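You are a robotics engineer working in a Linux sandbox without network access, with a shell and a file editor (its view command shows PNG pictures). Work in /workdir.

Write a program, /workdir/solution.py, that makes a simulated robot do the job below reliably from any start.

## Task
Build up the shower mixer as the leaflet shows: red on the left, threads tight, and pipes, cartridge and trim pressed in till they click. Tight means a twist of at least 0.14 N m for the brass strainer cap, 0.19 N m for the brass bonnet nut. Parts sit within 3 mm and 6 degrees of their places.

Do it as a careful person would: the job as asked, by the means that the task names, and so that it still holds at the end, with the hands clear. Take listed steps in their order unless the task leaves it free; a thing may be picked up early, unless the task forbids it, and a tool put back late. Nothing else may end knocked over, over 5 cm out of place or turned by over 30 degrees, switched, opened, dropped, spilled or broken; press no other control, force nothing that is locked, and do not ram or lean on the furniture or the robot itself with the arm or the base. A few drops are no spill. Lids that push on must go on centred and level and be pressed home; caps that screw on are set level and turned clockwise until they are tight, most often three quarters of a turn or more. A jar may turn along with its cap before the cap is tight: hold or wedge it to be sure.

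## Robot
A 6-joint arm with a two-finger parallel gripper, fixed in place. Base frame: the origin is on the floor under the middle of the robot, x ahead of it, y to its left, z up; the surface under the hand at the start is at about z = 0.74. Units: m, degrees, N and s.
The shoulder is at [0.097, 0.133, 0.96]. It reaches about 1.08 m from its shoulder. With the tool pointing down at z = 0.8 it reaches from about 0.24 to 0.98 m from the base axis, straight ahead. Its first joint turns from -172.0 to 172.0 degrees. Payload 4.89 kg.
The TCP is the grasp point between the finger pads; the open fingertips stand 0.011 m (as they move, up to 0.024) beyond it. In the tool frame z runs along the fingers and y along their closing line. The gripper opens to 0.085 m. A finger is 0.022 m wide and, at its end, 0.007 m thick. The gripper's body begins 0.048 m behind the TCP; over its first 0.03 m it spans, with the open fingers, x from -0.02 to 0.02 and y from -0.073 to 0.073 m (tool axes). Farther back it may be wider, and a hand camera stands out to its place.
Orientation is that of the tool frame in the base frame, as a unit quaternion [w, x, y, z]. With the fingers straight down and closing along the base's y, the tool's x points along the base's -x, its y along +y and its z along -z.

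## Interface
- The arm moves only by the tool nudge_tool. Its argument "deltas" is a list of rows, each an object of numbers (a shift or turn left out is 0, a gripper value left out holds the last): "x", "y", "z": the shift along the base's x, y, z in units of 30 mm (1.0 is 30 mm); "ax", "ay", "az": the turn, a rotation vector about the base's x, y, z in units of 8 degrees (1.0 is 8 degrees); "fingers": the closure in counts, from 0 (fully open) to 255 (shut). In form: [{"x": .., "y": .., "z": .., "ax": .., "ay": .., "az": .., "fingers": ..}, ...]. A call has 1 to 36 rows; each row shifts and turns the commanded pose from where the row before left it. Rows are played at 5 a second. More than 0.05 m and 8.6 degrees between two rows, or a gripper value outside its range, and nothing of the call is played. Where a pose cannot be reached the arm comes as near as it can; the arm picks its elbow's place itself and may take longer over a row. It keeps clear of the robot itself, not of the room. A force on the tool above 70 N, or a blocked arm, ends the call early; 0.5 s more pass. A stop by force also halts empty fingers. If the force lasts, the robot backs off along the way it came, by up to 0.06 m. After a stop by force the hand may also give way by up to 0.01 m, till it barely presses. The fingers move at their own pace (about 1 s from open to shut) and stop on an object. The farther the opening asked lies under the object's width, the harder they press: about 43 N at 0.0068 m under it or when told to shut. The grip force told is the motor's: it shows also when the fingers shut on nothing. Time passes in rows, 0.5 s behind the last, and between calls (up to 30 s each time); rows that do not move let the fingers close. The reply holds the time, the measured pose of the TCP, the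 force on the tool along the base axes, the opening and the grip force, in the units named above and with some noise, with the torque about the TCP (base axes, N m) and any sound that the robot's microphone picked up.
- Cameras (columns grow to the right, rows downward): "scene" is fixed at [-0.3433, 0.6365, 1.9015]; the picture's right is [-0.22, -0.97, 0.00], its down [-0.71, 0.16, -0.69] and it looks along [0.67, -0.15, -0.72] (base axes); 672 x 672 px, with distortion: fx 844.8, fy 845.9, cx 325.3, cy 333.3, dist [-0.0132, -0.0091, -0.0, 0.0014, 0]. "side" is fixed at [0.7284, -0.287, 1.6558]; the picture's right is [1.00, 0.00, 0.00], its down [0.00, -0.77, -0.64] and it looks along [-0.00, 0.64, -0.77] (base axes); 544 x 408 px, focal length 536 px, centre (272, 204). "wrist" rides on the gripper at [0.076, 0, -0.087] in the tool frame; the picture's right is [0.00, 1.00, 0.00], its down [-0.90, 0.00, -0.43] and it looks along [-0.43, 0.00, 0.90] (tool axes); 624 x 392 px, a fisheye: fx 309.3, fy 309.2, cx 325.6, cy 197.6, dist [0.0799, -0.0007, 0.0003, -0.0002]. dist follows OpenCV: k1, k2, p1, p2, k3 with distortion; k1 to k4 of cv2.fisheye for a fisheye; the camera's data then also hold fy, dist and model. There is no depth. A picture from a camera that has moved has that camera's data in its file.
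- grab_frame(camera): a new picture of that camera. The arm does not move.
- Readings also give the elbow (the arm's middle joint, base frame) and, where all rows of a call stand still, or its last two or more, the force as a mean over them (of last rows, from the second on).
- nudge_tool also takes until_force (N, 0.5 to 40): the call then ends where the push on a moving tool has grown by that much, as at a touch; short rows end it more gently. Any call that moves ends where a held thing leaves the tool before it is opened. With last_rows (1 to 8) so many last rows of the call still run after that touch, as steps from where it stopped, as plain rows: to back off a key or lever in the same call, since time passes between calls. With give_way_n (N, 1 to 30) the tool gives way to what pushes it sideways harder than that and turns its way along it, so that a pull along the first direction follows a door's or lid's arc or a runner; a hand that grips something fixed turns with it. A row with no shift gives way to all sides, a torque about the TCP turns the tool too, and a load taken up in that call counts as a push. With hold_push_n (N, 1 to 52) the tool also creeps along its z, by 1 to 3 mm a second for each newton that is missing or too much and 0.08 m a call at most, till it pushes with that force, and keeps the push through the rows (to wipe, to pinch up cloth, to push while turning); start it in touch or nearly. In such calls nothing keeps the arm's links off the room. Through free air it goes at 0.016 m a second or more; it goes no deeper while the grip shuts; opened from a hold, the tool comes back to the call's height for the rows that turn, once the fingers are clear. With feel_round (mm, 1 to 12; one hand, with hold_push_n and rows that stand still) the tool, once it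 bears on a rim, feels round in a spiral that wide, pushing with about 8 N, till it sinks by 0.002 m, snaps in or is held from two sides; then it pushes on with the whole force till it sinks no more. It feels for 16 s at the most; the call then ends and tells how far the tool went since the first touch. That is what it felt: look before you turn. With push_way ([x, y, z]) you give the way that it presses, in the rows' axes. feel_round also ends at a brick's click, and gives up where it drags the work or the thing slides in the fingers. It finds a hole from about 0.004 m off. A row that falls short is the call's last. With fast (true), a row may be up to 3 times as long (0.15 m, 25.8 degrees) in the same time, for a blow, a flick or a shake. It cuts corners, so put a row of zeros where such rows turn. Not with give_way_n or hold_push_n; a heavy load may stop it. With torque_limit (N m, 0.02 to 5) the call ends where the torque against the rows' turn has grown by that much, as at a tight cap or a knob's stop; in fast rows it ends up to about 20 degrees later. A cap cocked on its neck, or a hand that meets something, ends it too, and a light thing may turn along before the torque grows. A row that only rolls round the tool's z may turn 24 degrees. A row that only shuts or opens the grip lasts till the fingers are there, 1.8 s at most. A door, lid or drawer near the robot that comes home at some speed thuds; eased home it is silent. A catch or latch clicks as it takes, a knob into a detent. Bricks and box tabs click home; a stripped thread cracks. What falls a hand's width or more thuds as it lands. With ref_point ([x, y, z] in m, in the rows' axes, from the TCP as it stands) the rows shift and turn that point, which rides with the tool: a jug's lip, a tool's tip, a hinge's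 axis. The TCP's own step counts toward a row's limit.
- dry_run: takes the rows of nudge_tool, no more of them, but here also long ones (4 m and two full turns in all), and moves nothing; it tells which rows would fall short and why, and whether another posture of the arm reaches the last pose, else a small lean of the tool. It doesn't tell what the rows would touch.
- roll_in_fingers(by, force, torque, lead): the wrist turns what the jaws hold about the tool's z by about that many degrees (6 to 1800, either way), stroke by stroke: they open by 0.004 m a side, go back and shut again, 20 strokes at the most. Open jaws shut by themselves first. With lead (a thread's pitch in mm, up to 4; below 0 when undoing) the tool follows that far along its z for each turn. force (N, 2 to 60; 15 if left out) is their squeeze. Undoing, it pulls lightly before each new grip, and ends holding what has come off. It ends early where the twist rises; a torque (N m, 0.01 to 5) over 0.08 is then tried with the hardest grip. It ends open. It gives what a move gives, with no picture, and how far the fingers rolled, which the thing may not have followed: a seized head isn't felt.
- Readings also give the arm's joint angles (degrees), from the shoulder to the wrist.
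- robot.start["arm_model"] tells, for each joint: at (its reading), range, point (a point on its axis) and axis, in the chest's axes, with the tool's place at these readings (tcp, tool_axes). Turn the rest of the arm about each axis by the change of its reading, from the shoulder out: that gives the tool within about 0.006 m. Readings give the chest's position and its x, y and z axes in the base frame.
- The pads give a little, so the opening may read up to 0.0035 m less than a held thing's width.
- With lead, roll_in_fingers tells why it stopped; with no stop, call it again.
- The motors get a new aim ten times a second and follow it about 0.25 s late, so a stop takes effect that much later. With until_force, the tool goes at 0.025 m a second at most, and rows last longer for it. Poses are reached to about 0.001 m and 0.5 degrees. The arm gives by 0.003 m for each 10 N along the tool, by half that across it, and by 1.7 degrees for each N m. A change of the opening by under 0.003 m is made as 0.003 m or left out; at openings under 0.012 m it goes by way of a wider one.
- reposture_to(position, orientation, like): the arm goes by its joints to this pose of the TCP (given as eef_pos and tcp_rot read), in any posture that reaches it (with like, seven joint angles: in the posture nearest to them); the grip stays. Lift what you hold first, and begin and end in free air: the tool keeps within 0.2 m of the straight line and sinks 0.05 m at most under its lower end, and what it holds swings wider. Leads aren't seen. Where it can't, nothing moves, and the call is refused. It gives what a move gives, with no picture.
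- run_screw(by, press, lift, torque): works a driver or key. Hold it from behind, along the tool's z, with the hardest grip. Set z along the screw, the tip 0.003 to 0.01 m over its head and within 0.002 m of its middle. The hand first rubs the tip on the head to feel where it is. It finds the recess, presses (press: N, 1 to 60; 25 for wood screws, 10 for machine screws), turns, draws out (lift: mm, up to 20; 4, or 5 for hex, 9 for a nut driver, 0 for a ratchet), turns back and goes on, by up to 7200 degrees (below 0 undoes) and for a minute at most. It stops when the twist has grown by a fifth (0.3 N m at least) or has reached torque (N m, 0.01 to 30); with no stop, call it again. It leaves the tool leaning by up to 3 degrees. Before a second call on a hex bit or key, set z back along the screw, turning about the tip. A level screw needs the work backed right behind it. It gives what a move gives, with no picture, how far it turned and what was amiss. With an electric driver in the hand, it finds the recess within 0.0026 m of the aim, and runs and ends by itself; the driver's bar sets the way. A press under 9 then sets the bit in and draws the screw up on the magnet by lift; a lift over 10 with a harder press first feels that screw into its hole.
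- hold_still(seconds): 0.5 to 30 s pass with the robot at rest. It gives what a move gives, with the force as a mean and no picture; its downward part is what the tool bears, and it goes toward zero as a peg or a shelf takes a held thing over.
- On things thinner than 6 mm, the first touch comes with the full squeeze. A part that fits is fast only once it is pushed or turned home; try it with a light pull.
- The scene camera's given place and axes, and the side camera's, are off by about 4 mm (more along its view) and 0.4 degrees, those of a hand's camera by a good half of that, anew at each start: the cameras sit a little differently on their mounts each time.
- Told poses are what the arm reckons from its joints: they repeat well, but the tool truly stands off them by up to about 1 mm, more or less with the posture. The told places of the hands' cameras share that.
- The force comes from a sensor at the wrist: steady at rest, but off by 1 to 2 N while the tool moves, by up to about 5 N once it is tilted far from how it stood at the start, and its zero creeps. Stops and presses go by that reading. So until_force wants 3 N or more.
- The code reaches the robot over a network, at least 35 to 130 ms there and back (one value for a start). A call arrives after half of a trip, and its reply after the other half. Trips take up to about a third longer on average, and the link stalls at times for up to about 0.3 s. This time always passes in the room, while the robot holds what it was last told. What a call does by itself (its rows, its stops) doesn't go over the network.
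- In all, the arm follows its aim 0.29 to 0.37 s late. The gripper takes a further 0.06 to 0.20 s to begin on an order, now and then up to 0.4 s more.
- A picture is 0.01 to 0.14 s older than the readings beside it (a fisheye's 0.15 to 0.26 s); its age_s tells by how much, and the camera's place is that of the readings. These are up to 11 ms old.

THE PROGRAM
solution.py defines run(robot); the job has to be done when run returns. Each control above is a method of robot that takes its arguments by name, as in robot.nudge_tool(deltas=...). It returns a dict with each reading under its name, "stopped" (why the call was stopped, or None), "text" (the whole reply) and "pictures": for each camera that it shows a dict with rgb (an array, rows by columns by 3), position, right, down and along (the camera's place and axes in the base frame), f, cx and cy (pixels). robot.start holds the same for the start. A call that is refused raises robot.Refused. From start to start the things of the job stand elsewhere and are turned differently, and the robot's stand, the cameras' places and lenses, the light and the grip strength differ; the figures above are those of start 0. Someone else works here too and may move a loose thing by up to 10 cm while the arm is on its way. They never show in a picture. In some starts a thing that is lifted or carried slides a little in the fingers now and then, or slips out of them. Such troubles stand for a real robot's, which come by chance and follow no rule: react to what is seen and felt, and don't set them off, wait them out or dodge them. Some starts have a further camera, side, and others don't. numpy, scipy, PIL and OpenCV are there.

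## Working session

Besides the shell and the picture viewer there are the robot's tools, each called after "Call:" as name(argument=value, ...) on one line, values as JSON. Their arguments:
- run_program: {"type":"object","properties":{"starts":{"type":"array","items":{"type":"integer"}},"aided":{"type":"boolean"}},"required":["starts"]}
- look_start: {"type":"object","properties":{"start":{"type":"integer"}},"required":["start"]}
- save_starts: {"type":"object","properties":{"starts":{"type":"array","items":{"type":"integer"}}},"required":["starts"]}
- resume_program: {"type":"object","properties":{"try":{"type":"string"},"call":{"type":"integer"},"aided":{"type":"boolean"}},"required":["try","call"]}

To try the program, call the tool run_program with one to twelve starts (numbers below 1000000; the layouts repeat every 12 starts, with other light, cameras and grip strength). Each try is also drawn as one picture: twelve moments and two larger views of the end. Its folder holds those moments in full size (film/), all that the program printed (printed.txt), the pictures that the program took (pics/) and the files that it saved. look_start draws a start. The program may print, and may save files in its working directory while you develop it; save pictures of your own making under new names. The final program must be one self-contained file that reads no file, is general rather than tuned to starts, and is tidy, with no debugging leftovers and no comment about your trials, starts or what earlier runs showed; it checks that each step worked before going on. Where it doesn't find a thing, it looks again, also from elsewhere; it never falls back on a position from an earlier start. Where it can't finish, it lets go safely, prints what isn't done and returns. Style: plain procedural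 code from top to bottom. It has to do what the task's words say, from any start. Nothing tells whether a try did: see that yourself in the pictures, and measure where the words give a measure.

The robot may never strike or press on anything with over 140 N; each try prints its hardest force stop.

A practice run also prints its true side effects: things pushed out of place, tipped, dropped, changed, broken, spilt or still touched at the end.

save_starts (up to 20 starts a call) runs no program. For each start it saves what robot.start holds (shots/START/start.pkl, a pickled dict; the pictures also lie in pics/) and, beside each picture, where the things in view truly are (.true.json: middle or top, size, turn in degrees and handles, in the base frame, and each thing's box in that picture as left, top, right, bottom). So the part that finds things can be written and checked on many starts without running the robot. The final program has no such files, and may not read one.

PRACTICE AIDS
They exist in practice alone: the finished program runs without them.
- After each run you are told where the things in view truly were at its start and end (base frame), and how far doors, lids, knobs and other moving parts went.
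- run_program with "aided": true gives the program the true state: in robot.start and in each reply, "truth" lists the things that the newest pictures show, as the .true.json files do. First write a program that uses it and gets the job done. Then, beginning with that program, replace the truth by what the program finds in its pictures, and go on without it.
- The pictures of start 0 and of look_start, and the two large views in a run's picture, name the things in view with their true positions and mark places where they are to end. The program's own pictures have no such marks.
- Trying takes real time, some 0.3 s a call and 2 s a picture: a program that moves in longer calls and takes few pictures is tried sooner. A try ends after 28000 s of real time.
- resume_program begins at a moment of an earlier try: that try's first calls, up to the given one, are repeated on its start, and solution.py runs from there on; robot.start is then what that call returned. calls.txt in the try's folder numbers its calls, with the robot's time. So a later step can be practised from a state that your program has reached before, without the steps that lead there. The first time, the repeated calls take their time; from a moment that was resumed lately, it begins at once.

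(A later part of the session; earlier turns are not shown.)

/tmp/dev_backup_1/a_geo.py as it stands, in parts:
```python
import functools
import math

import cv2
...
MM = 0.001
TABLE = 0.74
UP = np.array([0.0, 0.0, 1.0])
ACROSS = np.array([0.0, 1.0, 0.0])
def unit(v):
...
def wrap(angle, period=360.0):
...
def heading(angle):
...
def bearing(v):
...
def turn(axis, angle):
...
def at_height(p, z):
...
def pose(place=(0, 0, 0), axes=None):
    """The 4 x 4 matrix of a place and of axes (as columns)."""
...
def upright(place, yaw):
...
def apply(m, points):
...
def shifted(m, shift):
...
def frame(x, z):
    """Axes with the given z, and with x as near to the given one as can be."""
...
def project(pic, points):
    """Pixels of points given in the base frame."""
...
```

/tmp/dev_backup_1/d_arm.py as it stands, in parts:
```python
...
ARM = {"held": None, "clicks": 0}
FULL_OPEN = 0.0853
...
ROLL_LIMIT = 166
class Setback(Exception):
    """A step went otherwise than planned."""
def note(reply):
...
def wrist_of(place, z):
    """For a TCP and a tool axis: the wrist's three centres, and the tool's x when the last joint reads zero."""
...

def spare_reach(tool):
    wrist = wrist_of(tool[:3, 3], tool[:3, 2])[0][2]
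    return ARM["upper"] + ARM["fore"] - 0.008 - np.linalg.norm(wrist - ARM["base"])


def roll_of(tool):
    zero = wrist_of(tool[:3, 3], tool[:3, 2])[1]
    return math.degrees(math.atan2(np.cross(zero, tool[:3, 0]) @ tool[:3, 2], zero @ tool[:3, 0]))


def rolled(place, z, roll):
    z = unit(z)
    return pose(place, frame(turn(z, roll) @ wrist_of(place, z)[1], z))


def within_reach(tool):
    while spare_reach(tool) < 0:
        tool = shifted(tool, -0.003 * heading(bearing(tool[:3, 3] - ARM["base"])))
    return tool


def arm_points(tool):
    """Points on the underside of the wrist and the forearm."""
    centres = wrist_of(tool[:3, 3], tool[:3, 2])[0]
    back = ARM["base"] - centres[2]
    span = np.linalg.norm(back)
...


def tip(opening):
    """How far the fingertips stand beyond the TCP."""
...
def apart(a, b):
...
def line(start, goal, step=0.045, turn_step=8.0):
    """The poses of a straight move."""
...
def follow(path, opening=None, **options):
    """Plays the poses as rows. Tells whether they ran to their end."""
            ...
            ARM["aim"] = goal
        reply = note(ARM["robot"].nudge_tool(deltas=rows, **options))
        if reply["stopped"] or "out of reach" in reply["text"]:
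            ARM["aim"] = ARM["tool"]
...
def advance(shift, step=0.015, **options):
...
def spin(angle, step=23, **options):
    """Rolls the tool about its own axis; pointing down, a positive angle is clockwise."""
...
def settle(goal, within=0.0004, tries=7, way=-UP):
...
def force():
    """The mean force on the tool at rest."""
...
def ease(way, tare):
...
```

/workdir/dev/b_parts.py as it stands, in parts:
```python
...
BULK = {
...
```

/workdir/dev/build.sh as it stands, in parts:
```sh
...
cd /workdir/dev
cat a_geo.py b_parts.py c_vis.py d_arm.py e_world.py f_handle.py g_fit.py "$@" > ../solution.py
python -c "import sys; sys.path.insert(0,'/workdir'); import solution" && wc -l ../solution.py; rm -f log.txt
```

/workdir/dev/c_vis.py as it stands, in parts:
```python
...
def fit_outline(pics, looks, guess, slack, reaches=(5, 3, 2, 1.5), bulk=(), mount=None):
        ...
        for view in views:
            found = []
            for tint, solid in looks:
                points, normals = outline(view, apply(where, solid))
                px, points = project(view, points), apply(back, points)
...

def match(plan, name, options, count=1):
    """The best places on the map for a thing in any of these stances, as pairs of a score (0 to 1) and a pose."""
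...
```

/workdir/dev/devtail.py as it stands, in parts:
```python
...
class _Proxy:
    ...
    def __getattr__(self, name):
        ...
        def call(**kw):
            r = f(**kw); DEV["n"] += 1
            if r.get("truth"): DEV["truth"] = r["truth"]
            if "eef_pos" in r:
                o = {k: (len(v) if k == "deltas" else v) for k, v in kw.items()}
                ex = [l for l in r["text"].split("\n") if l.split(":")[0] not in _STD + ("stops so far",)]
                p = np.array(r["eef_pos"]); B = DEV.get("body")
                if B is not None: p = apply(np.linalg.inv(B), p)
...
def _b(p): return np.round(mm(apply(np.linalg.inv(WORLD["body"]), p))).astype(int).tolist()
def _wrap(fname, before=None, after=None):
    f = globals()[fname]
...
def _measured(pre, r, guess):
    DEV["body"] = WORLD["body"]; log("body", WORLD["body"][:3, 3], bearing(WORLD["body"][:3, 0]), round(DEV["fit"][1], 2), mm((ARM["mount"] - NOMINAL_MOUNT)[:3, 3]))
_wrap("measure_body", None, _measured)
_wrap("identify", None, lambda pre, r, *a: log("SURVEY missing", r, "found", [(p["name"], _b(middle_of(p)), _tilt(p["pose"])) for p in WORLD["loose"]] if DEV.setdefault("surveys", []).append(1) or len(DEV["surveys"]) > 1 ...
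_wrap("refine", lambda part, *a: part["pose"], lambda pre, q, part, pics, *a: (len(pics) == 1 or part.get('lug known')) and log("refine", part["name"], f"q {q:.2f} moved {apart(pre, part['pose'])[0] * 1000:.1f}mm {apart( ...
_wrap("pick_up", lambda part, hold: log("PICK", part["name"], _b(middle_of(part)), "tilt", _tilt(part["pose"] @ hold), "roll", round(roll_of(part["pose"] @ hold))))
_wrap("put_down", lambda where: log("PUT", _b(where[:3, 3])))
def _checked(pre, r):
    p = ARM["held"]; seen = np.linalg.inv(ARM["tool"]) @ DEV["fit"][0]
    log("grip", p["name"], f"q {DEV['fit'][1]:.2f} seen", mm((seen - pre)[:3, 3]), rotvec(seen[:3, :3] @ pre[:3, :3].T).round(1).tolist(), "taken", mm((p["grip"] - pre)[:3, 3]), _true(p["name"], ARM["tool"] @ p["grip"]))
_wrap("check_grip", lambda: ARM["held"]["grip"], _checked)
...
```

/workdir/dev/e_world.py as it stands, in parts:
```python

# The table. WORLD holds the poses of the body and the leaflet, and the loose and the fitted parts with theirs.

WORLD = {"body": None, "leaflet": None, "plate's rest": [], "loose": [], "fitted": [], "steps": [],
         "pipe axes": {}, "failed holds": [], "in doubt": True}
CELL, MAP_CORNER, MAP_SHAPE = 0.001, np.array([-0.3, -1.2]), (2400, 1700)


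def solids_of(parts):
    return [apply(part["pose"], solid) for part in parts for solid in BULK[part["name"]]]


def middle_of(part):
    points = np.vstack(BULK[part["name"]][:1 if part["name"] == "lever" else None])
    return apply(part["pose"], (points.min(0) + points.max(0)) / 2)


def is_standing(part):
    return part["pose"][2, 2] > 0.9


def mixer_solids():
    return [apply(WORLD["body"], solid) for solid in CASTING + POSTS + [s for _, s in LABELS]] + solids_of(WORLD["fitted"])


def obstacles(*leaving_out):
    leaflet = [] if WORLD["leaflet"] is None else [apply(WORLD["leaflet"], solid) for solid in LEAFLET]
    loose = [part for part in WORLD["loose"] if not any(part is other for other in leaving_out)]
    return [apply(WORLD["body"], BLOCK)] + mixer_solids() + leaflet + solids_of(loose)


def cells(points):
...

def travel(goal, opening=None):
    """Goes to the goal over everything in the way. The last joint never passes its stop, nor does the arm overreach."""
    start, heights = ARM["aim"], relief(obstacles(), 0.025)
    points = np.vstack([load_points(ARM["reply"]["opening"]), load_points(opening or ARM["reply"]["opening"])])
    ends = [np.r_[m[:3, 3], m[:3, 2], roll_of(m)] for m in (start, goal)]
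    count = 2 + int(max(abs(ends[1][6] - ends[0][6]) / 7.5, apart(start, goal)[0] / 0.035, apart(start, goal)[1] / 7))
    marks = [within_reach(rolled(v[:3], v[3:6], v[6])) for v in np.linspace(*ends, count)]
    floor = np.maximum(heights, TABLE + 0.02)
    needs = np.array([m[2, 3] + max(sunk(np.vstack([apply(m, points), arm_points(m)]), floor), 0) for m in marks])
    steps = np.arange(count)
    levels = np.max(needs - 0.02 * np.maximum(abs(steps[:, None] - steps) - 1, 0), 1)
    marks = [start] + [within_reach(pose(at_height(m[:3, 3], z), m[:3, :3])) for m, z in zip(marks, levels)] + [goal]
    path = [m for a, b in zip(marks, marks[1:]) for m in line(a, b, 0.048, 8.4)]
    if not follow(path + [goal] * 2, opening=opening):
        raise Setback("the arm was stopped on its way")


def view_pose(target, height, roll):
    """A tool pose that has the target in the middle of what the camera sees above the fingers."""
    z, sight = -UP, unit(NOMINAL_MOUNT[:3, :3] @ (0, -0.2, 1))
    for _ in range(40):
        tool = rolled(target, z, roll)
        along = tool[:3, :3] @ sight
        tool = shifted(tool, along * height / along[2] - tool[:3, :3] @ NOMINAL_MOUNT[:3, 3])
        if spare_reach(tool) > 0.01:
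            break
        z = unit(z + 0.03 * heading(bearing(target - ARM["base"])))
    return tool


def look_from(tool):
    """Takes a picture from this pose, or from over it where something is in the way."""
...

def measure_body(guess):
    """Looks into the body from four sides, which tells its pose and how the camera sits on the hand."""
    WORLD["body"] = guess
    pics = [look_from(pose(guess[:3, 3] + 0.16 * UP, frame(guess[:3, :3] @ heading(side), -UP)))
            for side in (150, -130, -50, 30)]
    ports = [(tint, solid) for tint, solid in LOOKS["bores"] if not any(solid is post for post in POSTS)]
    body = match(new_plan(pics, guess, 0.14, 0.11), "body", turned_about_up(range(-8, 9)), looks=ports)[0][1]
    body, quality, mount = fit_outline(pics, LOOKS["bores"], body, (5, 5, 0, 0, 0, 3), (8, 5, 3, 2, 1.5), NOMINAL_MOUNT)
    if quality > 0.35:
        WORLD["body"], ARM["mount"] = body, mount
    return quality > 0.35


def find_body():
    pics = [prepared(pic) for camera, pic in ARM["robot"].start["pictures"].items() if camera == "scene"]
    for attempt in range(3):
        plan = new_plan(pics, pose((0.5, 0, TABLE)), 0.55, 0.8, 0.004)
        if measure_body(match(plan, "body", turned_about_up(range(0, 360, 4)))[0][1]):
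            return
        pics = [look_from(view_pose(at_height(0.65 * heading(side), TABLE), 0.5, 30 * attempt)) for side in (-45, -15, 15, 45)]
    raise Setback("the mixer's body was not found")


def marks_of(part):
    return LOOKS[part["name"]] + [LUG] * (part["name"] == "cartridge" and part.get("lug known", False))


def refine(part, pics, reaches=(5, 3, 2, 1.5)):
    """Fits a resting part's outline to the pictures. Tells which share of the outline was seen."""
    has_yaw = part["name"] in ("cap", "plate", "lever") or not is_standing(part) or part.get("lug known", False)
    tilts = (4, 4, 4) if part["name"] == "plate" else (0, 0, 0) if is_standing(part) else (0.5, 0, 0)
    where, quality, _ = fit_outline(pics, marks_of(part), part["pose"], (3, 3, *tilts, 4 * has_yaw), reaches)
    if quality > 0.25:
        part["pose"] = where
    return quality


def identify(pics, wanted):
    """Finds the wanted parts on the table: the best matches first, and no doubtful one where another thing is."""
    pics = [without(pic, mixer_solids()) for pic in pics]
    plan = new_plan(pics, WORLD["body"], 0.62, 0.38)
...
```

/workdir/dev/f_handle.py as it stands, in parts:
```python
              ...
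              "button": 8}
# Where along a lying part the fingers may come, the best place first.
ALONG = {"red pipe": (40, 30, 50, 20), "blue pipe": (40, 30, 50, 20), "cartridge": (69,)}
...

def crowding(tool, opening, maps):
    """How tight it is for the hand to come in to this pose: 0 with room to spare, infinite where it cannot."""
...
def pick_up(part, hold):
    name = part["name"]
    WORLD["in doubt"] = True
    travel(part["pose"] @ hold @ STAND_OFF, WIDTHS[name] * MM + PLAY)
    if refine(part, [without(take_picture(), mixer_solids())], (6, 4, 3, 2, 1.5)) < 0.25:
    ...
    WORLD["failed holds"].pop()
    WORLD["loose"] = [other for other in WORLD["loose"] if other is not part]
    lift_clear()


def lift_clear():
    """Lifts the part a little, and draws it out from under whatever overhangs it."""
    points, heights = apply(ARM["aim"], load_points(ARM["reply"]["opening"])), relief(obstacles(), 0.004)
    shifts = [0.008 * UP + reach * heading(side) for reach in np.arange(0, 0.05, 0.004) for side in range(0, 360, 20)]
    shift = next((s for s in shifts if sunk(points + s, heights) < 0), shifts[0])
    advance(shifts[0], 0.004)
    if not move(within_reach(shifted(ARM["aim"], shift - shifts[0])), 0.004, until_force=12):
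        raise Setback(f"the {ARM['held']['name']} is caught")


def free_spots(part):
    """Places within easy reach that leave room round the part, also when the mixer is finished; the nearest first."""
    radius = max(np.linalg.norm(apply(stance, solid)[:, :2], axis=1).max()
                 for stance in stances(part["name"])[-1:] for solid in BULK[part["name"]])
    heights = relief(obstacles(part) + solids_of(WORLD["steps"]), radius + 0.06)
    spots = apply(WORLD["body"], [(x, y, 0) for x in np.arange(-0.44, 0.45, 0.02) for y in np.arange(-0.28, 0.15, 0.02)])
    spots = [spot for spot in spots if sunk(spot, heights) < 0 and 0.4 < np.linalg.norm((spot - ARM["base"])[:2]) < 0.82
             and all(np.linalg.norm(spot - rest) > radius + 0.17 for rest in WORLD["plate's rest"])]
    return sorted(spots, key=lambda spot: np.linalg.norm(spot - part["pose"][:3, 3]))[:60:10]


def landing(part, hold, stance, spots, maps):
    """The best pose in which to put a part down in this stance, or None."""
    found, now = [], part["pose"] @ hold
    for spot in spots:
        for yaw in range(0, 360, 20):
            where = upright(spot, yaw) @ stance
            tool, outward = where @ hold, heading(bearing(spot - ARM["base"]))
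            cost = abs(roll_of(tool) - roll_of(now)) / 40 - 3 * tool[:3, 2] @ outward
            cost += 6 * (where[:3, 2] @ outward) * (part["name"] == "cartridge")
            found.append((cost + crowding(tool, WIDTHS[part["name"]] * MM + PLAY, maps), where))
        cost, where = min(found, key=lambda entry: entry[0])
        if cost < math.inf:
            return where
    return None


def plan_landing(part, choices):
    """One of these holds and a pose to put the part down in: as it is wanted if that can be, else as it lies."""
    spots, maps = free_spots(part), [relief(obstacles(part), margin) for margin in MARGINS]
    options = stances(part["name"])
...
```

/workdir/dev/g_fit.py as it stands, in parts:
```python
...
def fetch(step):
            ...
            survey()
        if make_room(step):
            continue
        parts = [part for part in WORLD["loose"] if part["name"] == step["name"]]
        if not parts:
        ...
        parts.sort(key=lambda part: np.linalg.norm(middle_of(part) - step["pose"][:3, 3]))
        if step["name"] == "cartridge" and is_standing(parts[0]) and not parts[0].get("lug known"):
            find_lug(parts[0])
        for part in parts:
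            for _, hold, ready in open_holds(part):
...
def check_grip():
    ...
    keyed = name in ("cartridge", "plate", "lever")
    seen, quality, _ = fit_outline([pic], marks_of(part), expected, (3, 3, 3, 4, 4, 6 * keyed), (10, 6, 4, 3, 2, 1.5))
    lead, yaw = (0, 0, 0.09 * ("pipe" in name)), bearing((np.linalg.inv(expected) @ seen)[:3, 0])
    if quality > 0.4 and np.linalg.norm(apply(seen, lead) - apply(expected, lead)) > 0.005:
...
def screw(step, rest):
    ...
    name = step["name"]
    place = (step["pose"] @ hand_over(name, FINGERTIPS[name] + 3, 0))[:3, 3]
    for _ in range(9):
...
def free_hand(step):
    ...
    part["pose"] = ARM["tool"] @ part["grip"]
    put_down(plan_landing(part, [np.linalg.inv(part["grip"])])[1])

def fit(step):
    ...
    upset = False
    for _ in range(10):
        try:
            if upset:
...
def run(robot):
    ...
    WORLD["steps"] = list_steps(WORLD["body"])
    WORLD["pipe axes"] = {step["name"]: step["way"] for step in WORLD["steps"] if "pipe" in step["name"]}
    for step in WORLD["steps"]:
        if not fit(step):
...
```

```bash
cd /workdir/dev; cat > ed.py <<'E'
def sub(f, a, b, n=1):
    s = open(f).read(); assert a in s, (f, a); open(f, 'w').write(s.replace(a, b, n))
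def between(f, a, b, new):
    s = open(f).read(); i = s.index(a); j = s.index(b, i) if b else len(s); open(f, 'w').write(s[:i] + new + s[j:])
E
python - <<'E'
from ed import *
between('d_arm.py', 'def spare_reach', 'def roll_of', '''def spare_reach(tool):
    """How far the arm is from full stretch, and from folding against its own body."""
    hand, _, wrist = np.subtract(wrist_of(tool[:3, 3], tool[:3, 2])[0], ARM["base"])
    nearest = np.interp(bearing(hand), (40, 55, 95, 135), (0.28, 0.39, 0.41, 0.53))
    return min(ARM["upper"] + ARM["fore"] - 0.008 - np.linalg.norm(wrist), math.hypot(*hand[:2]) - nearest)


def easier(place):
    """The level direction in which the reach gets easier."""
    out = place - ARM["base"]
    return heading(bearing(out)) * (1 if math.hypot(*out[:2]) < 0.6 else -1)


''')
between('d_arm.py', 'def within_reach', 'def arm_points', '''def within_reach(tool):
    way = easier(tool[:3, 3])
    for _ in range(100):
        if spare_reach(tool) >= 0:
            break
        tool = shifted(tool, 0.003 * way)
    return tool


''')
sub('d_arm.py', '''        reply = note(ARM["robot"].nudge_tool(deltas=rows, **options))
''', '''        reply = note(ARM["robot"].nudge_tool(deltas=rows, **options))
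''')

between('e_world.py', '# The table.', 'def mixer_solids', '''# The table. WORLD holds the poses of the body and the leaflet, and the loose and the fitted parts with theirs.
# A loose part is "sure" once it is known which way up it rests.

WORLD = {"body": None, "leaflet": None, "plate's rest": [], "loose": [], "fitted": [], "steps": [],
         "false finds": [], "failed holds": [], "in doubt": True}
CELL, MAP_CORNER, MAP_SHAPE = 0.001, np.array([-0.5, -1.2]), (2400, 1900)


def solids_of(parts):
    return [apply(part["pose"], solid) for part in parts for solid in BULK[part["name"]]]


def middle_of(part):
    return apply(part["pose"], centre_of(part["name"]))


def gap(a, b):
    """The level distance of two points."""
    return math.hypot(*(a - b)[:2])


def is_standing(part):
    return tilt_of(part["pose"]) < 25


def drop_from_list(part):
    WORLD["loose"] = [other for other in WORLD["loose"] if other is not part]


''')
between('e_world.py', 'def travel', 'def look_from', '''def travel(goal, opening=None):
    """Goes to the goal just over everything in the way, and at half speed with a part in the hand."""
    start, heights, stride = ARM["aim"], relief(obstacles(), 0.025), 0.024 if ARM["held"] else 0.048
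    points = np.vstack([load_points(ARM["reply"]["opening"]), load_points(opening or ARM["reply"]["opening"])])
    ends, (distance, angle) = [np.r_[m[:3, 3], m[:3, 2], roll_of(m)] for m in (start, goal)], apart(start, goal)
    count = 2 + int(max(abs(ends[1][6] - ends[0][6]) / 7.5, distance / (0.8 * stride), angle / 7))
    marks = [within_reach(rolled(v[:3], v[3:6], v[6])) for v in np.linspace(*ends, count)]
    floor = np.maximum(heights, TABLE + 0.02)
    needs = np.array([m[2, 3] + max(sunk(np.vstack([apply(m, points), arm_points(m)]), floor), 0) for m in marks])
    steps = np.arange(count)
    levels = np.max(needs - 0.5 * stride * np.maximum(abs(steps[:, None] - steps) - 1, 0), 1)
    marks = [start] + [within_reach(pose(at_height(m[:3, 3], z), m[:3, :3])) for m, z in zip(marks, levels)] + [goal]
    path = [m for a, b in zip(marks, marks[1:]) for m in line(a, b, stride, 8.4)]
    if not follow(path + [goal] * 2, opening=opening):
        raise Setback("the arm was stopped on its way")


def view_pose(target, height, roll, slant=14):
    """A tool pose from which the camera, this high over the target, sees it at this slant."""
    z, sight = -UP, turn(ACROSS, -slant)[:, 2]
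    for _ in range(40):
        tool = rolled(target, z, roll)
        along = tool[:3, :3] @ sight
        tool = shifted(tool, along * height / along[2] - tool[:3, :3] @ NOMINAL_MOUNT[:3, 3])
        if spare_reach(tool) > 0.01 or z[2] > -0.75:
            break
        z = unit(z - 0.03 * easier(target))
    return tool


''')
between('e_world.py', 'def measure_body', None, '''def measure_body(guess):
    """Looks into the body from four sides, which tells its pose and how the camera sits on the hand."""
    WORLD["body"] = guess
    pics = [look_from(pose(guess[:3, 3] + 0.16 * UP, frame(guess[:3, :3] @ heading(side), -UP)))
            for side in (150, -130, -50, 30)]
    body = match(new_plan(pics, guess, 0.14, 0.11), "ports", turned_about_up(range(-8, 9)))[0][1]
    looks = LOOKS["ports"] + [("dark", post) for post in POSTS]
    found = fit_outline(pics, looks, body, (5, 5, 0, 0, 0, 3), (8, 5, 3, 2, 1.5), mount=NOMINAL_MOUNT)
    if found["quality"] > 0.35:
        WORLD["body"], ARM["mount"] = found["pose"], found["mount"]
    return found["quality"] > 0.35


def find_body():
    pics = [prepared(pic) for camera, pic in ARM["robot"].start["pictures"].items() if camera == "scene"]
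    for attempt in range(3):
        plan = new_plan(pics, pose((0.5, 0, TABLE)), 0.55, 0.8, 0.004)
        if measure_body(match(plan, "body", turned_about_up(range(0, 360, 4)))[0][1]):
            return
        pics = [look_from(view_pose(at_height(0.65 * heading(side), TABLE), 0.5, 30 * attempt))
                for side in (-30, 0, 30, 60, 90)]
    raise Setback("the mixer's body was not found")


def marks_of(part):
    return looks_of(part["name"], part["pose"]) + [LUG] * part.get("lug known", False)


def edges_of(name):
    return LOOKS[name] if name == "plate" else [(None, solid) for solid in BULK[name] + RIMS.get(name, [])]


def refine(part, pics, reaches=(5, 3, 2, 1.5)):
    """Fits a resting part's outline to the pictures. Tells which share of the outline was seen."""
    name, tilt = part["name"], tilt_of(part["pose"])
    has_yaw = name in ("cap", "plate", "lever") or 25 < tilt < 155 or part.get("lug known", False)
    tilts = (4, 4, 4) if name == "plate" else (0.5 * (tilt > 25), 0, 0)
    found = fit_outline(pics, marks_of(part), part["pose"], (3, 3, *tilts, 4 * has_yaw), reaches)
    if found["quality"] > 0.25 and name == "lever":
        found = fit_outline(pics, edges_of(name), found["pose"], (2, 2, 0, 0, 0, 3), (4, 3, 2), BULK[name])
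    if found["quality"] > 0.25:
        part["pose"] = found["pose"]
    return found["quality"]


def way_of(name):
    return next(step["way"] for step in WORLD["steps"] if step["name"] == name)


def set_pose(part, where):
    """A pipe's ends look alike: it is taken to lie the way round in which it is fitted, till it fails to click."""
    reverse = "pipe" in part["name"] and where[:3, 2] @ way_of(part["name"]) < 0
    part["pose"] = where @ END_FOR_END if reverse else where


def is_still_there(part, plan):
    name = part["name"]
    stance = resting(name, plan["origin"][:3, :3].T @ part["pose"][:3, :3])
    return any(score > 0.5 * PAR[name] and gap(apply(where, centre_of(name)), middle_of(part)) < 0.008
               for score, where in match(plan, name, [stance], 6))


def identify(pics, wanted):
    """Finds the wanted parts: the best matches first, and no doubtful one where another thing is."""
    pics, first = [without(pic, mixer_solids()) for pic in pics], WORLD["leaflet"] is None
    plans = [new_plan(pics, WORLD["body"], 0.62, 0.38)]
    if first:
        behind = new_plan(pics, WORLD["body"] @ pose((0, 0.25, 0)), 0.4, 0.15)
        WORLD["leaflet"] = match(behind, "leaflet", turned_about_up(range(-20, 21, 2)))[0][1]
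    else:
        plans.append(new_plan(pics, shifted(WORLD["body"], BLOCK[-1, 2] * UP), *BLOCK[-1, :2]))
    WORLD["loose"], wanted = [part for part in WORLD["loose"] if is_still_there(part, plans[0])], list(wanted)
    for part in WORLD["loose"]:
        wanted.remove(part["name"])
    found = []
    for name, plan in itertools.product(sorted(set(wanted)), plans):
        options = [stance for tilt in TILTS[name][:1 if first else None] for stance in stances(name, tilt)]
        for score, where in match(plan, name, options, 8):
            part = {"name": name, "pose": where, "sure": first}
            doubts = sum(other == name and gap(place, middle_of(part)) < 0.02 for other, place in WORLD["false finds"])
            found.append((score / PAR[name] - 0.3 * doubts, part))
    for rating, part in sorted(found, key=lambda entry: -entry[0]):
        name, middle = part["name"], middle_of(part)
        if name not in wanted or rating < 0.5 or any(gap(middle, middle_of(other)) < 0.012 for other in WORLD["loose"]):
            continue
        if rating < 0.85 and sunk(at_height(middle, bottom_of(part) + 0.006), relief(obstacles(), 0.004)) > 0:
            continue
        showing = [pic for pic in pics if sample(pic["clear"], project(pic, [[middle]]))[0, 0] > 0.5]
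        refine(part, sorted(showing, key=lambda pic: np.linalg.norm(pic["position"] - middle))[:4] or pics)
        set_pose(part, part["pose"])
        wanted.remove(name)
        WORLD["loose"].append(part)
    return wanted


def survey():
    """Looks the table over for the parts not yet fitted, and again from elsewhere as long as one is missing."""
    wanted = [step["name"] for step in WORLD["steps"][len(WORLD["fitted"]):]]
    for roll in (0, 60, -60):
        pics = [look_from(view_pose(apply(WORLD["body"], (x, y, 0)), 0.38, roll))
                for k, y in enumerate((-0.22, 0, 0.2)) for x in (-0.42, -0.14, 0.14, 0.42)[::(-1) ** k]]
        if not identify(pics, wanted):
            break
    WORLD["in doubt"] = False
    plates = [part["pose"][:3, 3] for part in WORLD["loose"] if part["name"] == "plate"]
    WORLD["plate's rest"] = WORLD["plate's rest"] or plates


def merit(found):
    return found["hits"] - 0.35 * found["points"]


def best_rest(name, pics, spot):
    """Tries a part in every stance round a spot. Tells the fit whose edges are best borne out by the pictures."""
    plan, fits = new_plan(pics, pose(spot), 0.1, 0.1), []
    for tilt in TILTS[name]:
        options, size = stances(name, tilt), 2 if name == "cap" and tilt != 90 else 4
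        for k in range(0, len(options), size):
            guess = match(plan, name, options[k:k + size], within=0.03)[0][1]
            fits.append(fit_outline(pics, edges_of(name), guess, (4, 4, 0, 0, 0, 10), (9, 6, 4, 2), BULK[name]))
    fits.sort(key=merit)
    leaning = [fit_outline(pics, edges_of(name), found["pose"], (4, 4, 4, 10, 10, 10), (9, 6, 4, 2), BULK[name])
               for found in fits[-4:]]
    return max(fits[-1], *leaning, key=lambda found: merit(found) + 0.15 * found["points"] * (found is fits[-1]))


def find_lug(part, pics):
    """Finds where the standing cartridge's blue lug points, and looks at it once more from that side."""
    options = [part["pose"] @ stance for stance in turned_about_up(range(0, 360, 3))]
    lugs = np.array([apply(where, LUG[1] * 0.5 + LUG[1].mean(0) * 0.5) for where in options])
    scores = sum(sample(pic["tints"]["blue"], project(pic, lugs)).mean(1) for pic in pics)
    if scores.max() < 0.2:
        raise Setback("the cartridge's lug was not seen")
    part.update({"pose": options[scores.argmax()], "lug known": True})
    roll = roll_of(pose(part["pose"][:3, 3], frame(part["pose"][:3, 0], -UP)))
    facing = rolled(part["pose"][:3, 3] + 0.15 * UP, -UP, np.clip(roll, -ROLL_LIMIT, ROLL_LIMIT))
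    refine(part, pics + [look_from(facing)])


def examine(part):
    """Looks at a part closely from four sides, to make sure that it is there and to tell how it rests."""
    name, middle, rolls = part["name"], middle_of(part), (-135, -45, 45, 135)
    rolls = sorted(rolls, key=lambda roll: roll * -np.sign(roll_of(ARM["aim"]) or 1))
    pics = [without(look_from(view_pose(middle, 0.17, roll, 30)), mixer_solids()) for roll in rolls]
    on_block = np.all(abs(apply(np.linalg.inv(WORLD["body"]), middle)[:2]) < BLOCK[-1, :2])
    found = best_rest(name, pics, at_height(middle, TABLE + on_block * BLOCK[-1, 2]))
    if found["quality"] < 0.4:
        drop_from_list(part)
        WORLD["false finds"].append((name, middle))
        WORLD["in doubt"] = True
        raise Setback(f"the {name} is not where it seemed to be")
    part["lug known"] = False
    set_pose(part, found["pose"])
    if name == "cartridge" and is_standing(part):
        find_lug(part, pics)
    part["sure"] = True
''')
sub('e_world.py', '''def gap(a, b):''', '''def bottom_of(part):
    return np.vstack(solids_of([part]))[:, 2].min()


def gap(a, b):''')
sub('a_geo.py', 'import functools\n', 'import functools\nimport itertools\n')
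sub('c_vis.py', 'def match(plan, name, options, count=1):', 'def match(plan, name, options, count=1, within=math.inf):')
sub('c_vis.py', '''    found = []
    for _ in range(count):''', '''    found = []
    best[np.linalg.norm(plan["places"] - plan["origin"][:3, 3], axis=-1) > within] = -1
    for _ in range(count):''')

between('f_handle.py', '# Where along a lying part', 'def crowding', '''# Where along its axis a part is taken when it lies, the best place first, and when it stands on its head.
ALONG = {"strainer": (36, 28), "cap": (18,), "red pipe": (40, 30, 50, 20), "blue pipe": (40, 30, 50, 20),
         "cartridge": (69,), "nut": (15, 9), "ring": (14, 6), "sleeve": (50, 30), "lever": (4,), "button": (14,)}
ALONG_ON_HEAD = {"strainer": 8, "cap": 8, "nut": 4, "lever": 3, "button": 3}
TORQUES = {"cap": 0.21, "nut": 0.28}
PLAY = 0.011
STAND_OFF = pose((0, 0, -0.06))
MARGINS = (0.002, 0.004, 0.008, 0.014)


def pinch(name, point, floor, side, pitch=0):
    """The tool's pose with the pads' ends round a point, but not under the floor, and with the camera on this side."""
    axes, end = frame(heading(side), -UP) @ turn(ACROSS, pitch), tip(WIDTHS[name] * MM)
    place = point - (end - 0.006) * axes[:, 2]
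    return pose(at_height(place, max(place[2], floor - end * axes[2, 2] + 0.011 * abs(axes[2, 0]))), axes)


def holds(part):
    """All the ways to take a part, each with a cost and with whether the part can be fitted so."""
    name, where, found = part["name"], part["pose"], []
    for pitch in (0, 14, -14, 27, -27, 40, -40, 50, -50):
        if is_standing(part):
            for side in range(-180, 180, 15):
                off = abs(wrap(side, 180))
                if name == "lever" and off > 45:
                    continue
                in_sight = {"lever": off <= 30, "plate": off <= 45, "cartridge": abs(side) <= 60}.get(name, True)
                cost = {"lever": off / 15 + 4 * (abs(side) > 90), "plate": off / 15, "cartridge": abs(side) / 10}.get(name, 0)
                hold = pinch(name, np.zeros(3), FINGERTIPS[name] * MM, side, pitch)
                found.append((cost + abs(pitch) / 8, hold, in_sight and not pitch))
                if not pitch:
                    found += [(cost + 2.5, hold @ pose((aside, 0, 0)), in_sight and name not in TORQUES) for aside in (-0.005, 0.005)]
            continue
        if tilt_of(where) < 155:
            places, sides = ALONG[name], (bearing(where[:3, 2]), bearing(-where[:3, 2]))
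        else:
            places = [ALONG_ON_HEAD.get(name, 8)]
            sides = bearing(where[:3, 1]) + np.arange(0, 360, {"lever": 180, "cap": 30}.get(name, 15))
        for (k, along), side in itertools.product(enumerate(places), sides):
            tool = pinch(name, apply(where, along * MM * UP), bottom_of(part) + 0.002, side, pitch)
            found.append((2 * k + abs(pitch) / 8, np.linalg.inv(where) @ tool, "pipe" in name and not pitch))
    return found


''')
sub('f_handle.py', '''    name = part["name"]
    WORLD["in doubt"] = True
    travel(''', '''    name = part["name"]
    WORLD["in doubt"], part["sure"] = True, False
    travel(''')
sub('f_handle.py', '''    WORLD["loose"] = [other for other in WORLD["loose"] if other is not part]
''', '''    drop_from_list(part)
''')
between('f_handle.py', 'def lift_clear', None, '''def lift_clear():
    """Lifts the part a little, and draws it out from under whatever overhangs it."""
    points, heights = apply(ARM["aim"], load_points(ARM["reply"]["opening"])), relief(obstacles(), 0.004)
    shifts = [reach * heading(side) for reach in np.arange(0, 0.05, 0.004) for side in range(0, 360, 20)]
    shift = next((s for s in shifts if sunk(points + s + 0.008 * UP, heights) < 0), shifts[0])
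    lifted = shifted(ARM["aim"], 0.008 * UP)
    if not follow(line(ARM["aim"], lifted, 0.004) + line(lifted, within_reach(shifted(lifted, shift)), 0.004), until_force=15):
        raise Setback(f"the {ARM['held']['name']} is caught")


def free_spots(part):
    """Places within easy reach that leave room round the part, also when the mixer is finished; the nearest first."""
    radius = np.linalg.norm(np.vstack(BULK[part["name"]]) - centre_of(part["name"]), axis=1).max()
    for room in (0.06, 0.03):
        heights = relief(obstacles(part) + solids_of(WORLD["steps"]), radius + room)
        grid = itertools.product(np.arange(-0.44, 0.45, 0.02), np.arange(-0.28, 0.15, 0.02), [0])
        spots = [spot for spot in apply(WORLD["body"], list(grid))
                 if sunk(spot, heights) < 0 and 0.46 < gap(spot, ARM["base"]) < 0.82
                 and all(gap(spot, rest) > radius + room + 0.11 for rest in WORLD["plate's rest"])]
        if spots:
            break
    return sorted(spots, key=lambda spot: gap(spot, part["pose"][:3, 3]))[:60:10]


def stance_in_hand(name, hold, tilt):
    """How a part that is held so rests at this tilt, with the fingers level and the hand above it."""
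    square = turn(UP, 90 - bearing(hold[:3, 1]))
    return resting(name, min((turn(ACROSS, angle) @ square for angle in (tilt, -tilt)), key=lambda m: m[2] @ hold[:3, 2]))


def landing(part, hold, stance, spots, maps):
    """The best pose in which to put a part down in this stance, or None."""
    name, found, now = part["name"], [], part["pose"] @ hold
    for spot in spots if (stance @ hold)[2, 2] < -0.55 else []:
        for yaw in range(0, 360, 20):
            where = upright(spot, yaw) @ stance
            tool, outward = where @ hold, heading(bearing(spot - ARM["base"]))
            cost = abs(roll_of(tool) - roll_of(now)) / 40 - 3 * tool[:3, 2] @ outward
            cost += where[:3, 2] @ (-30 * way_of(name) if "pipe" in name else 6 * outward)
            found.append((cost + crowding(tool, WIDTHS[name] * MM + PLAY, maps), where))
        cost, where = min(found, key=lambda entry: entry[0])
        if cost < math.inf:
            return where
    return None


def plan_landing(part, choices):
    """One of these holds and a pose to put the part down in: as near upright as can be, and a pipe lying.

    A lever from its side is let go at a slant, from which it tips onto its foot.
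    """
    name, spots, maps = part["name"], free_spots(part), [relief(obstacles(part), margin) for margin in MARGINS]
    for tilt in (90,) if "pipe" in name else (0, 30, 90, 180) if name == "lever" else (0, 90, 180):
        for hold in choices:
            where = landing(part, hold, stance_in_hand(name, hold, tilt), spots, maps)
            if where is not None:
                return hold, where
    raise Setback(f"there is no place to put the {name} down")


def put_down(where, sure):
    part = ARM["held"]
    goal = where @ np.linalg.inv(part["grip"])
    travel(shifted(goal, 0.012 * UP))
    settle(shifted(goal, 0.012 * UP), 0.001, 2)
    tare = force()
    advance(-0.018 * UP, 0.002, until_force=4)
    ease(-UP, tare)
    shift = at_height(ARM["tool"][:3, 3] - goal[:3, 3], 0)
    release()
    WORLD["loose"].append({"name": part["name"], "pose": shifted(where, shift), "sure": sure})
    draw_back(0.07)


def put_aside(part):
    """Moves a part to where it is easy to take. Where the hand cannot get at it, a neighbour in the way goes first."""
    choices = open_holds(part)
    if not choices:
        near = [other for other in WORLD["loose"] if gap(middle_of(other), middle_of(part)) < 0.16]
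        for other in sorted(near, key=lambda other: gap(middle_of(other), middle_of(part)))[1:]:
            if open_holds(part, obstacles(part, other)) and open_holds(other):
                return put_aside(other)
        WORLD["in doubt"], part["sure"] = True, False
        raise Setback(f"the hand cannot get at the {part['name']}")
    hold, where = plan_landing(part, [hold for _, hold, _ in choices])
    pick_up(part, hold)
    put_down(where, is_standing(part) and part["name"] != "cartridge" or "pipe" in part["name"])
    WORLD["in doubt"] = False
''')

sub('g_fit.py', '''        if make_room(step):
            continue
''', '''        for part in [part for part in WORLD["loose"] if not part["sure"]]:
            examine(part)
        if make_room(step):
            continue
''')
sub('g_fit.py', '''        if step["name"] == "cartridge" and is_standing(parts[0]) and not parts[0].get("lug known"):
            find_lug(parts[0])
''', '')
sub('g_fit.py', '''    seen, quality, _ = fit_outline([pic], marks_of(part), expected, (3, 3, 3, 4, 4, 6 * keyed), (10, 6, 4, 3, 2, 1.5))
''', '''    found = fit_outline([pic], marks_of(part), expected, (3, 3, 3, 4, 4, 6 * keyed), (10, 6, 4, 3, 2, 1.5))
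    seen, quality = found["pose"], found["quality"]
''')
sub('g_fit.py', '''    place = (step["pose"] @ hand_over(name, FINGERTIPS[name] + 3, 0))[:3, 3]''', '''    place = pinch(name, step["pose"][:3, 3], step["pose"][2, 3] + (FINGERTIPS[name] + 3) * MM, 0)[:3, 3]''')
sub('g_fit.py', '                spin(3)\n', '                spin(2)\n')
sub('g_fit.py', '''    put_down(plan_landing(part, [np.linalg.inv(part["grip"])])[1])''', '''    put_down(plan_landing(part, [np.linalg.inv(part["grip"])])[1], False)''')
sub('g_fit.py', '''    WORLD["pipe axes"] = {step["name"]: step["way"] for step in WORLD["steps"] if "pipe" in step["name"]}
''', '')
sub('g_fit.py', 'for _ in range(10):\n        try:', 'for _ in range(14):\n        try:')

sub('devtail.py', '''round(DEV["fit"][1], 2)''', '''round(DEV["fit"]["quality"], 2)''')
sub('devtail.py', '''DEV["fit"][0]''', '''DEV["fit"]["pose"]''')
sub('devtail.py', '''q {DEV['fit'][1]:.2f}''', '''q {DEV['fit']['quality']:.2f}''')
sub('devtail.py', '''_wrap("put_down", lambda where: log("PUT", _b(where[:3, 3])))''', '''_wrap("put_down", lambda where, sure: log("PUT", _b(where[:3, 3]), "tilt", round(tilt_of(where))))
_wrap("best_rest", None, lambda pre, r, name, pics, spot: log("EXAM", name, _b(apply(r["pose"], centre_of(name))), f"tilt {tilt_of(r['pose']):.0f} q {r['quality']:.2f}", _true(name, r["pose"])))''')
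sub('devtail.py', '''[(p["name"], _b(middle_of(p)), _tilt(p["pose"])) for p in WORLD["loose"]] if DEV.setdefault("surveys", []).append(1) or len(DEV["surveys"]) > 1 else "")''', '''[(p["name"], _b(middle_of(p)), round(tilt_of(p["pose"]))) for p in WORLD["loose"] if not p["sure"]], _lost(r))''')
sub('devtail.py', '''def _wrap(''', '''def _lost(names): return [(o["name"], _b(np.array(o["centre"])), o["tilt"]) for (nm, _), o in DEV.get("all", {}).items() if any(nm.endswith(n.split()[-1]) for n in names) and DEV["n"] - o["n"] < 26]
def _wrap(''')
sub('devtail.py', '''            if r.get("truth"): DEV["truth"] = r["truth"]
''', '''            if r.get("truth"):
                DEV["truth"] = r["truth"]
                if name == "grab_frame":
                    for o in r["truth"]: DEV.setdefault("all", {})[(o["name"], tuple(np.round(o["centre"], 2)))] = dict(o, n=DEV["n"])
''')
sub('devtail.py', '''            r = f(**kw); DEV["n"] += 1
''', '''            if name == "nudge_tool" and DEV.get("tamper"): kw = DEV["tamper"](kw)
            r = f(**kw); DEV["n"] += 1
''')
E
cat > xdrop.py <<'E'

# forced drops for practice: each part is let go once on its way to the mixer
_rng = np.random.default_rng()
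_dropped = set()
def _tamper(kw):
    part, rows = ARM["held"], kw["deltas"]
    if not (part and DEV.get("carrying")) or len(WORLD["fitted"]) in _dropped or len(rows) < 5 or part["name"] in SPARE: return kw
    p = ARM["tool"][:3, 3] + 0.03 * np.cumsum([[r["x"], r["y"], r["z"]] for r in rows], 0)
    q = apply(np.linalg.inv(WORLD["body"]), p)
    over = (abs(q[:, 0]) < 0.15) & (abs(q[:, 1]) < 0.11)
    ks = [k for k in range(1, len(rows) - 1) if over[min(k + 1, len(rows) - 1)] == OVER]
    if not ks: return kw
    k = int(_rng.choice(ks)); _dropped.add(len(WORLD["fitted"]))
    rows = [dict(r) for r in rows[:k + 3]]
    rows[k]["fingers"] = float(255 * (1 - (part["width"] + 0.008) / FULL_OPEN))
    rows = rows[:31] + [dict(x=0.0)] * 2 + [dict(fingers=255.0)] * 2
    log("FORCED DROP", part["name"], "at", np.round(q[k] * 1000).astype(int).tolist())
    return dict(kw, deltas=rows)
DEV["tamper"] = _tamper
_bring = bring
def bring(step):
    DEV["carrying"] = True
    try: return _bring(step)
    finally: DEV["carrying"] = False
OVER = False
SPARE = ()
E
./build.sh devtail.py xdrop.py; cat t17.py; cat t16.py
```

```text
1487 ../solution.py
import sys,time
exec(open('/workdir/dev/lib.py').read())
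class R: pass
def desc(part,hold):
    tool=part['pose']@hold
    c=[c for c,h,r in open_holds(part) if np.allclose(h,hold)][0]
    return f"{part['name']}(t{math.degrees(math.acos(min(1,-tool[2,2]))):.0f},c{c:.0f})"
def pick_up(part,hold):
    out.append(desc(part,hold));ARM['held']=dict(part,grip=np.linalg.inv(hold));WORLD["loose"] = [o for o in WORLD["loose"] if o is not part]
def put_down(where):
    p=ARM['held'];ARM['held']=None;tool=where@np.linalg.inv(p['grip'])
    out[-1]+=f"->{apply(np.linalg.inv(WORLD['body']),where[:3,3])[:2].round(2).tolist()}t{math.degrees(math.acos(min(1,-tool[2,2]))):.0f}".replace(' ','');WORLD['loose'].append(dict(name=p['name'],pose=where))
def find_lug(part): part['lug known']=True
for n in map(int,sys.argv[1:]):
    ARM['held']=None;r=R();r.start=start(n%12);connect(r);t0=time.time();WORLD.update(pickle.load(open(f'/tmp/world{n}.pkl','rb')));WORLD['in doubt']=False;out=[]
    for step in WORLD['steps']:
        try: fetch(step)
        except Setback as e: out.append(f'FAIL {e}');break
        if 't0,c0' in out[-1] or 't0,c1)' in out[-1] or 't0,c2)' in out[-1]: out.pop()
        WORLD['fitted'].append(step)
    print(n,round(time.time()-t0),*out,flush=True)
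from lib import *
import sys,time
class R: pass
for n in map(int,sys.argv[1:]):
    r=R();r.start=start(n%12);connect(r);t0=time.time()
    d=f'013_start{n}';P=[wq(d,k) for k in wqs(d)[4:16]];tr=all_truth(P);B=body_of(d)
    WORLD.update(body=B,leaflet=None,loose=[],fitted=[],steps=list_steps(B));WORLD["pipe axes"] = {step["name"]: step["way"] for step in WORLD["steps"] if "pipe" in step["name"]}
    miss=identify(P,[s['name'] for s in WORLD['steps']]);t1=time.time()
    WORLD["plate's rest"]=[p['pose'][:3,3] for p in WORLD['loose'] if p['name']=='plate']
    pickle.dump(WORLD,open(f'/tmp/world{n}.pkl','wb'))
    err=[]
    for p in WORLD['loose']:
        h=(0,0,HEIGHT[p['name']]/2000);U=min(true_poses(p['name'],tr),key=lambda U:np.linalg.norm(apply(U,h)-apply(p['pose'],h)))
        e=np.linalg.norm((apply(U,h)-apply(p['pose'],h))[:2])*1000
        if e>1.5: err.append((p['name'],round(float(e),1)))
        if p['name']=='plate': err.append(('tilt',round(math.degrees(math.acos(p['pose'][2,2])),1),[o['tilt'] for o in tr if o['name'].endswith('plate')][0],'dz',round(float(apply(p['pose'],h)[2]-apply(U,h)[2])*1000,1)))
    print(n,'missing',miss,err,round(t1-t0))
```

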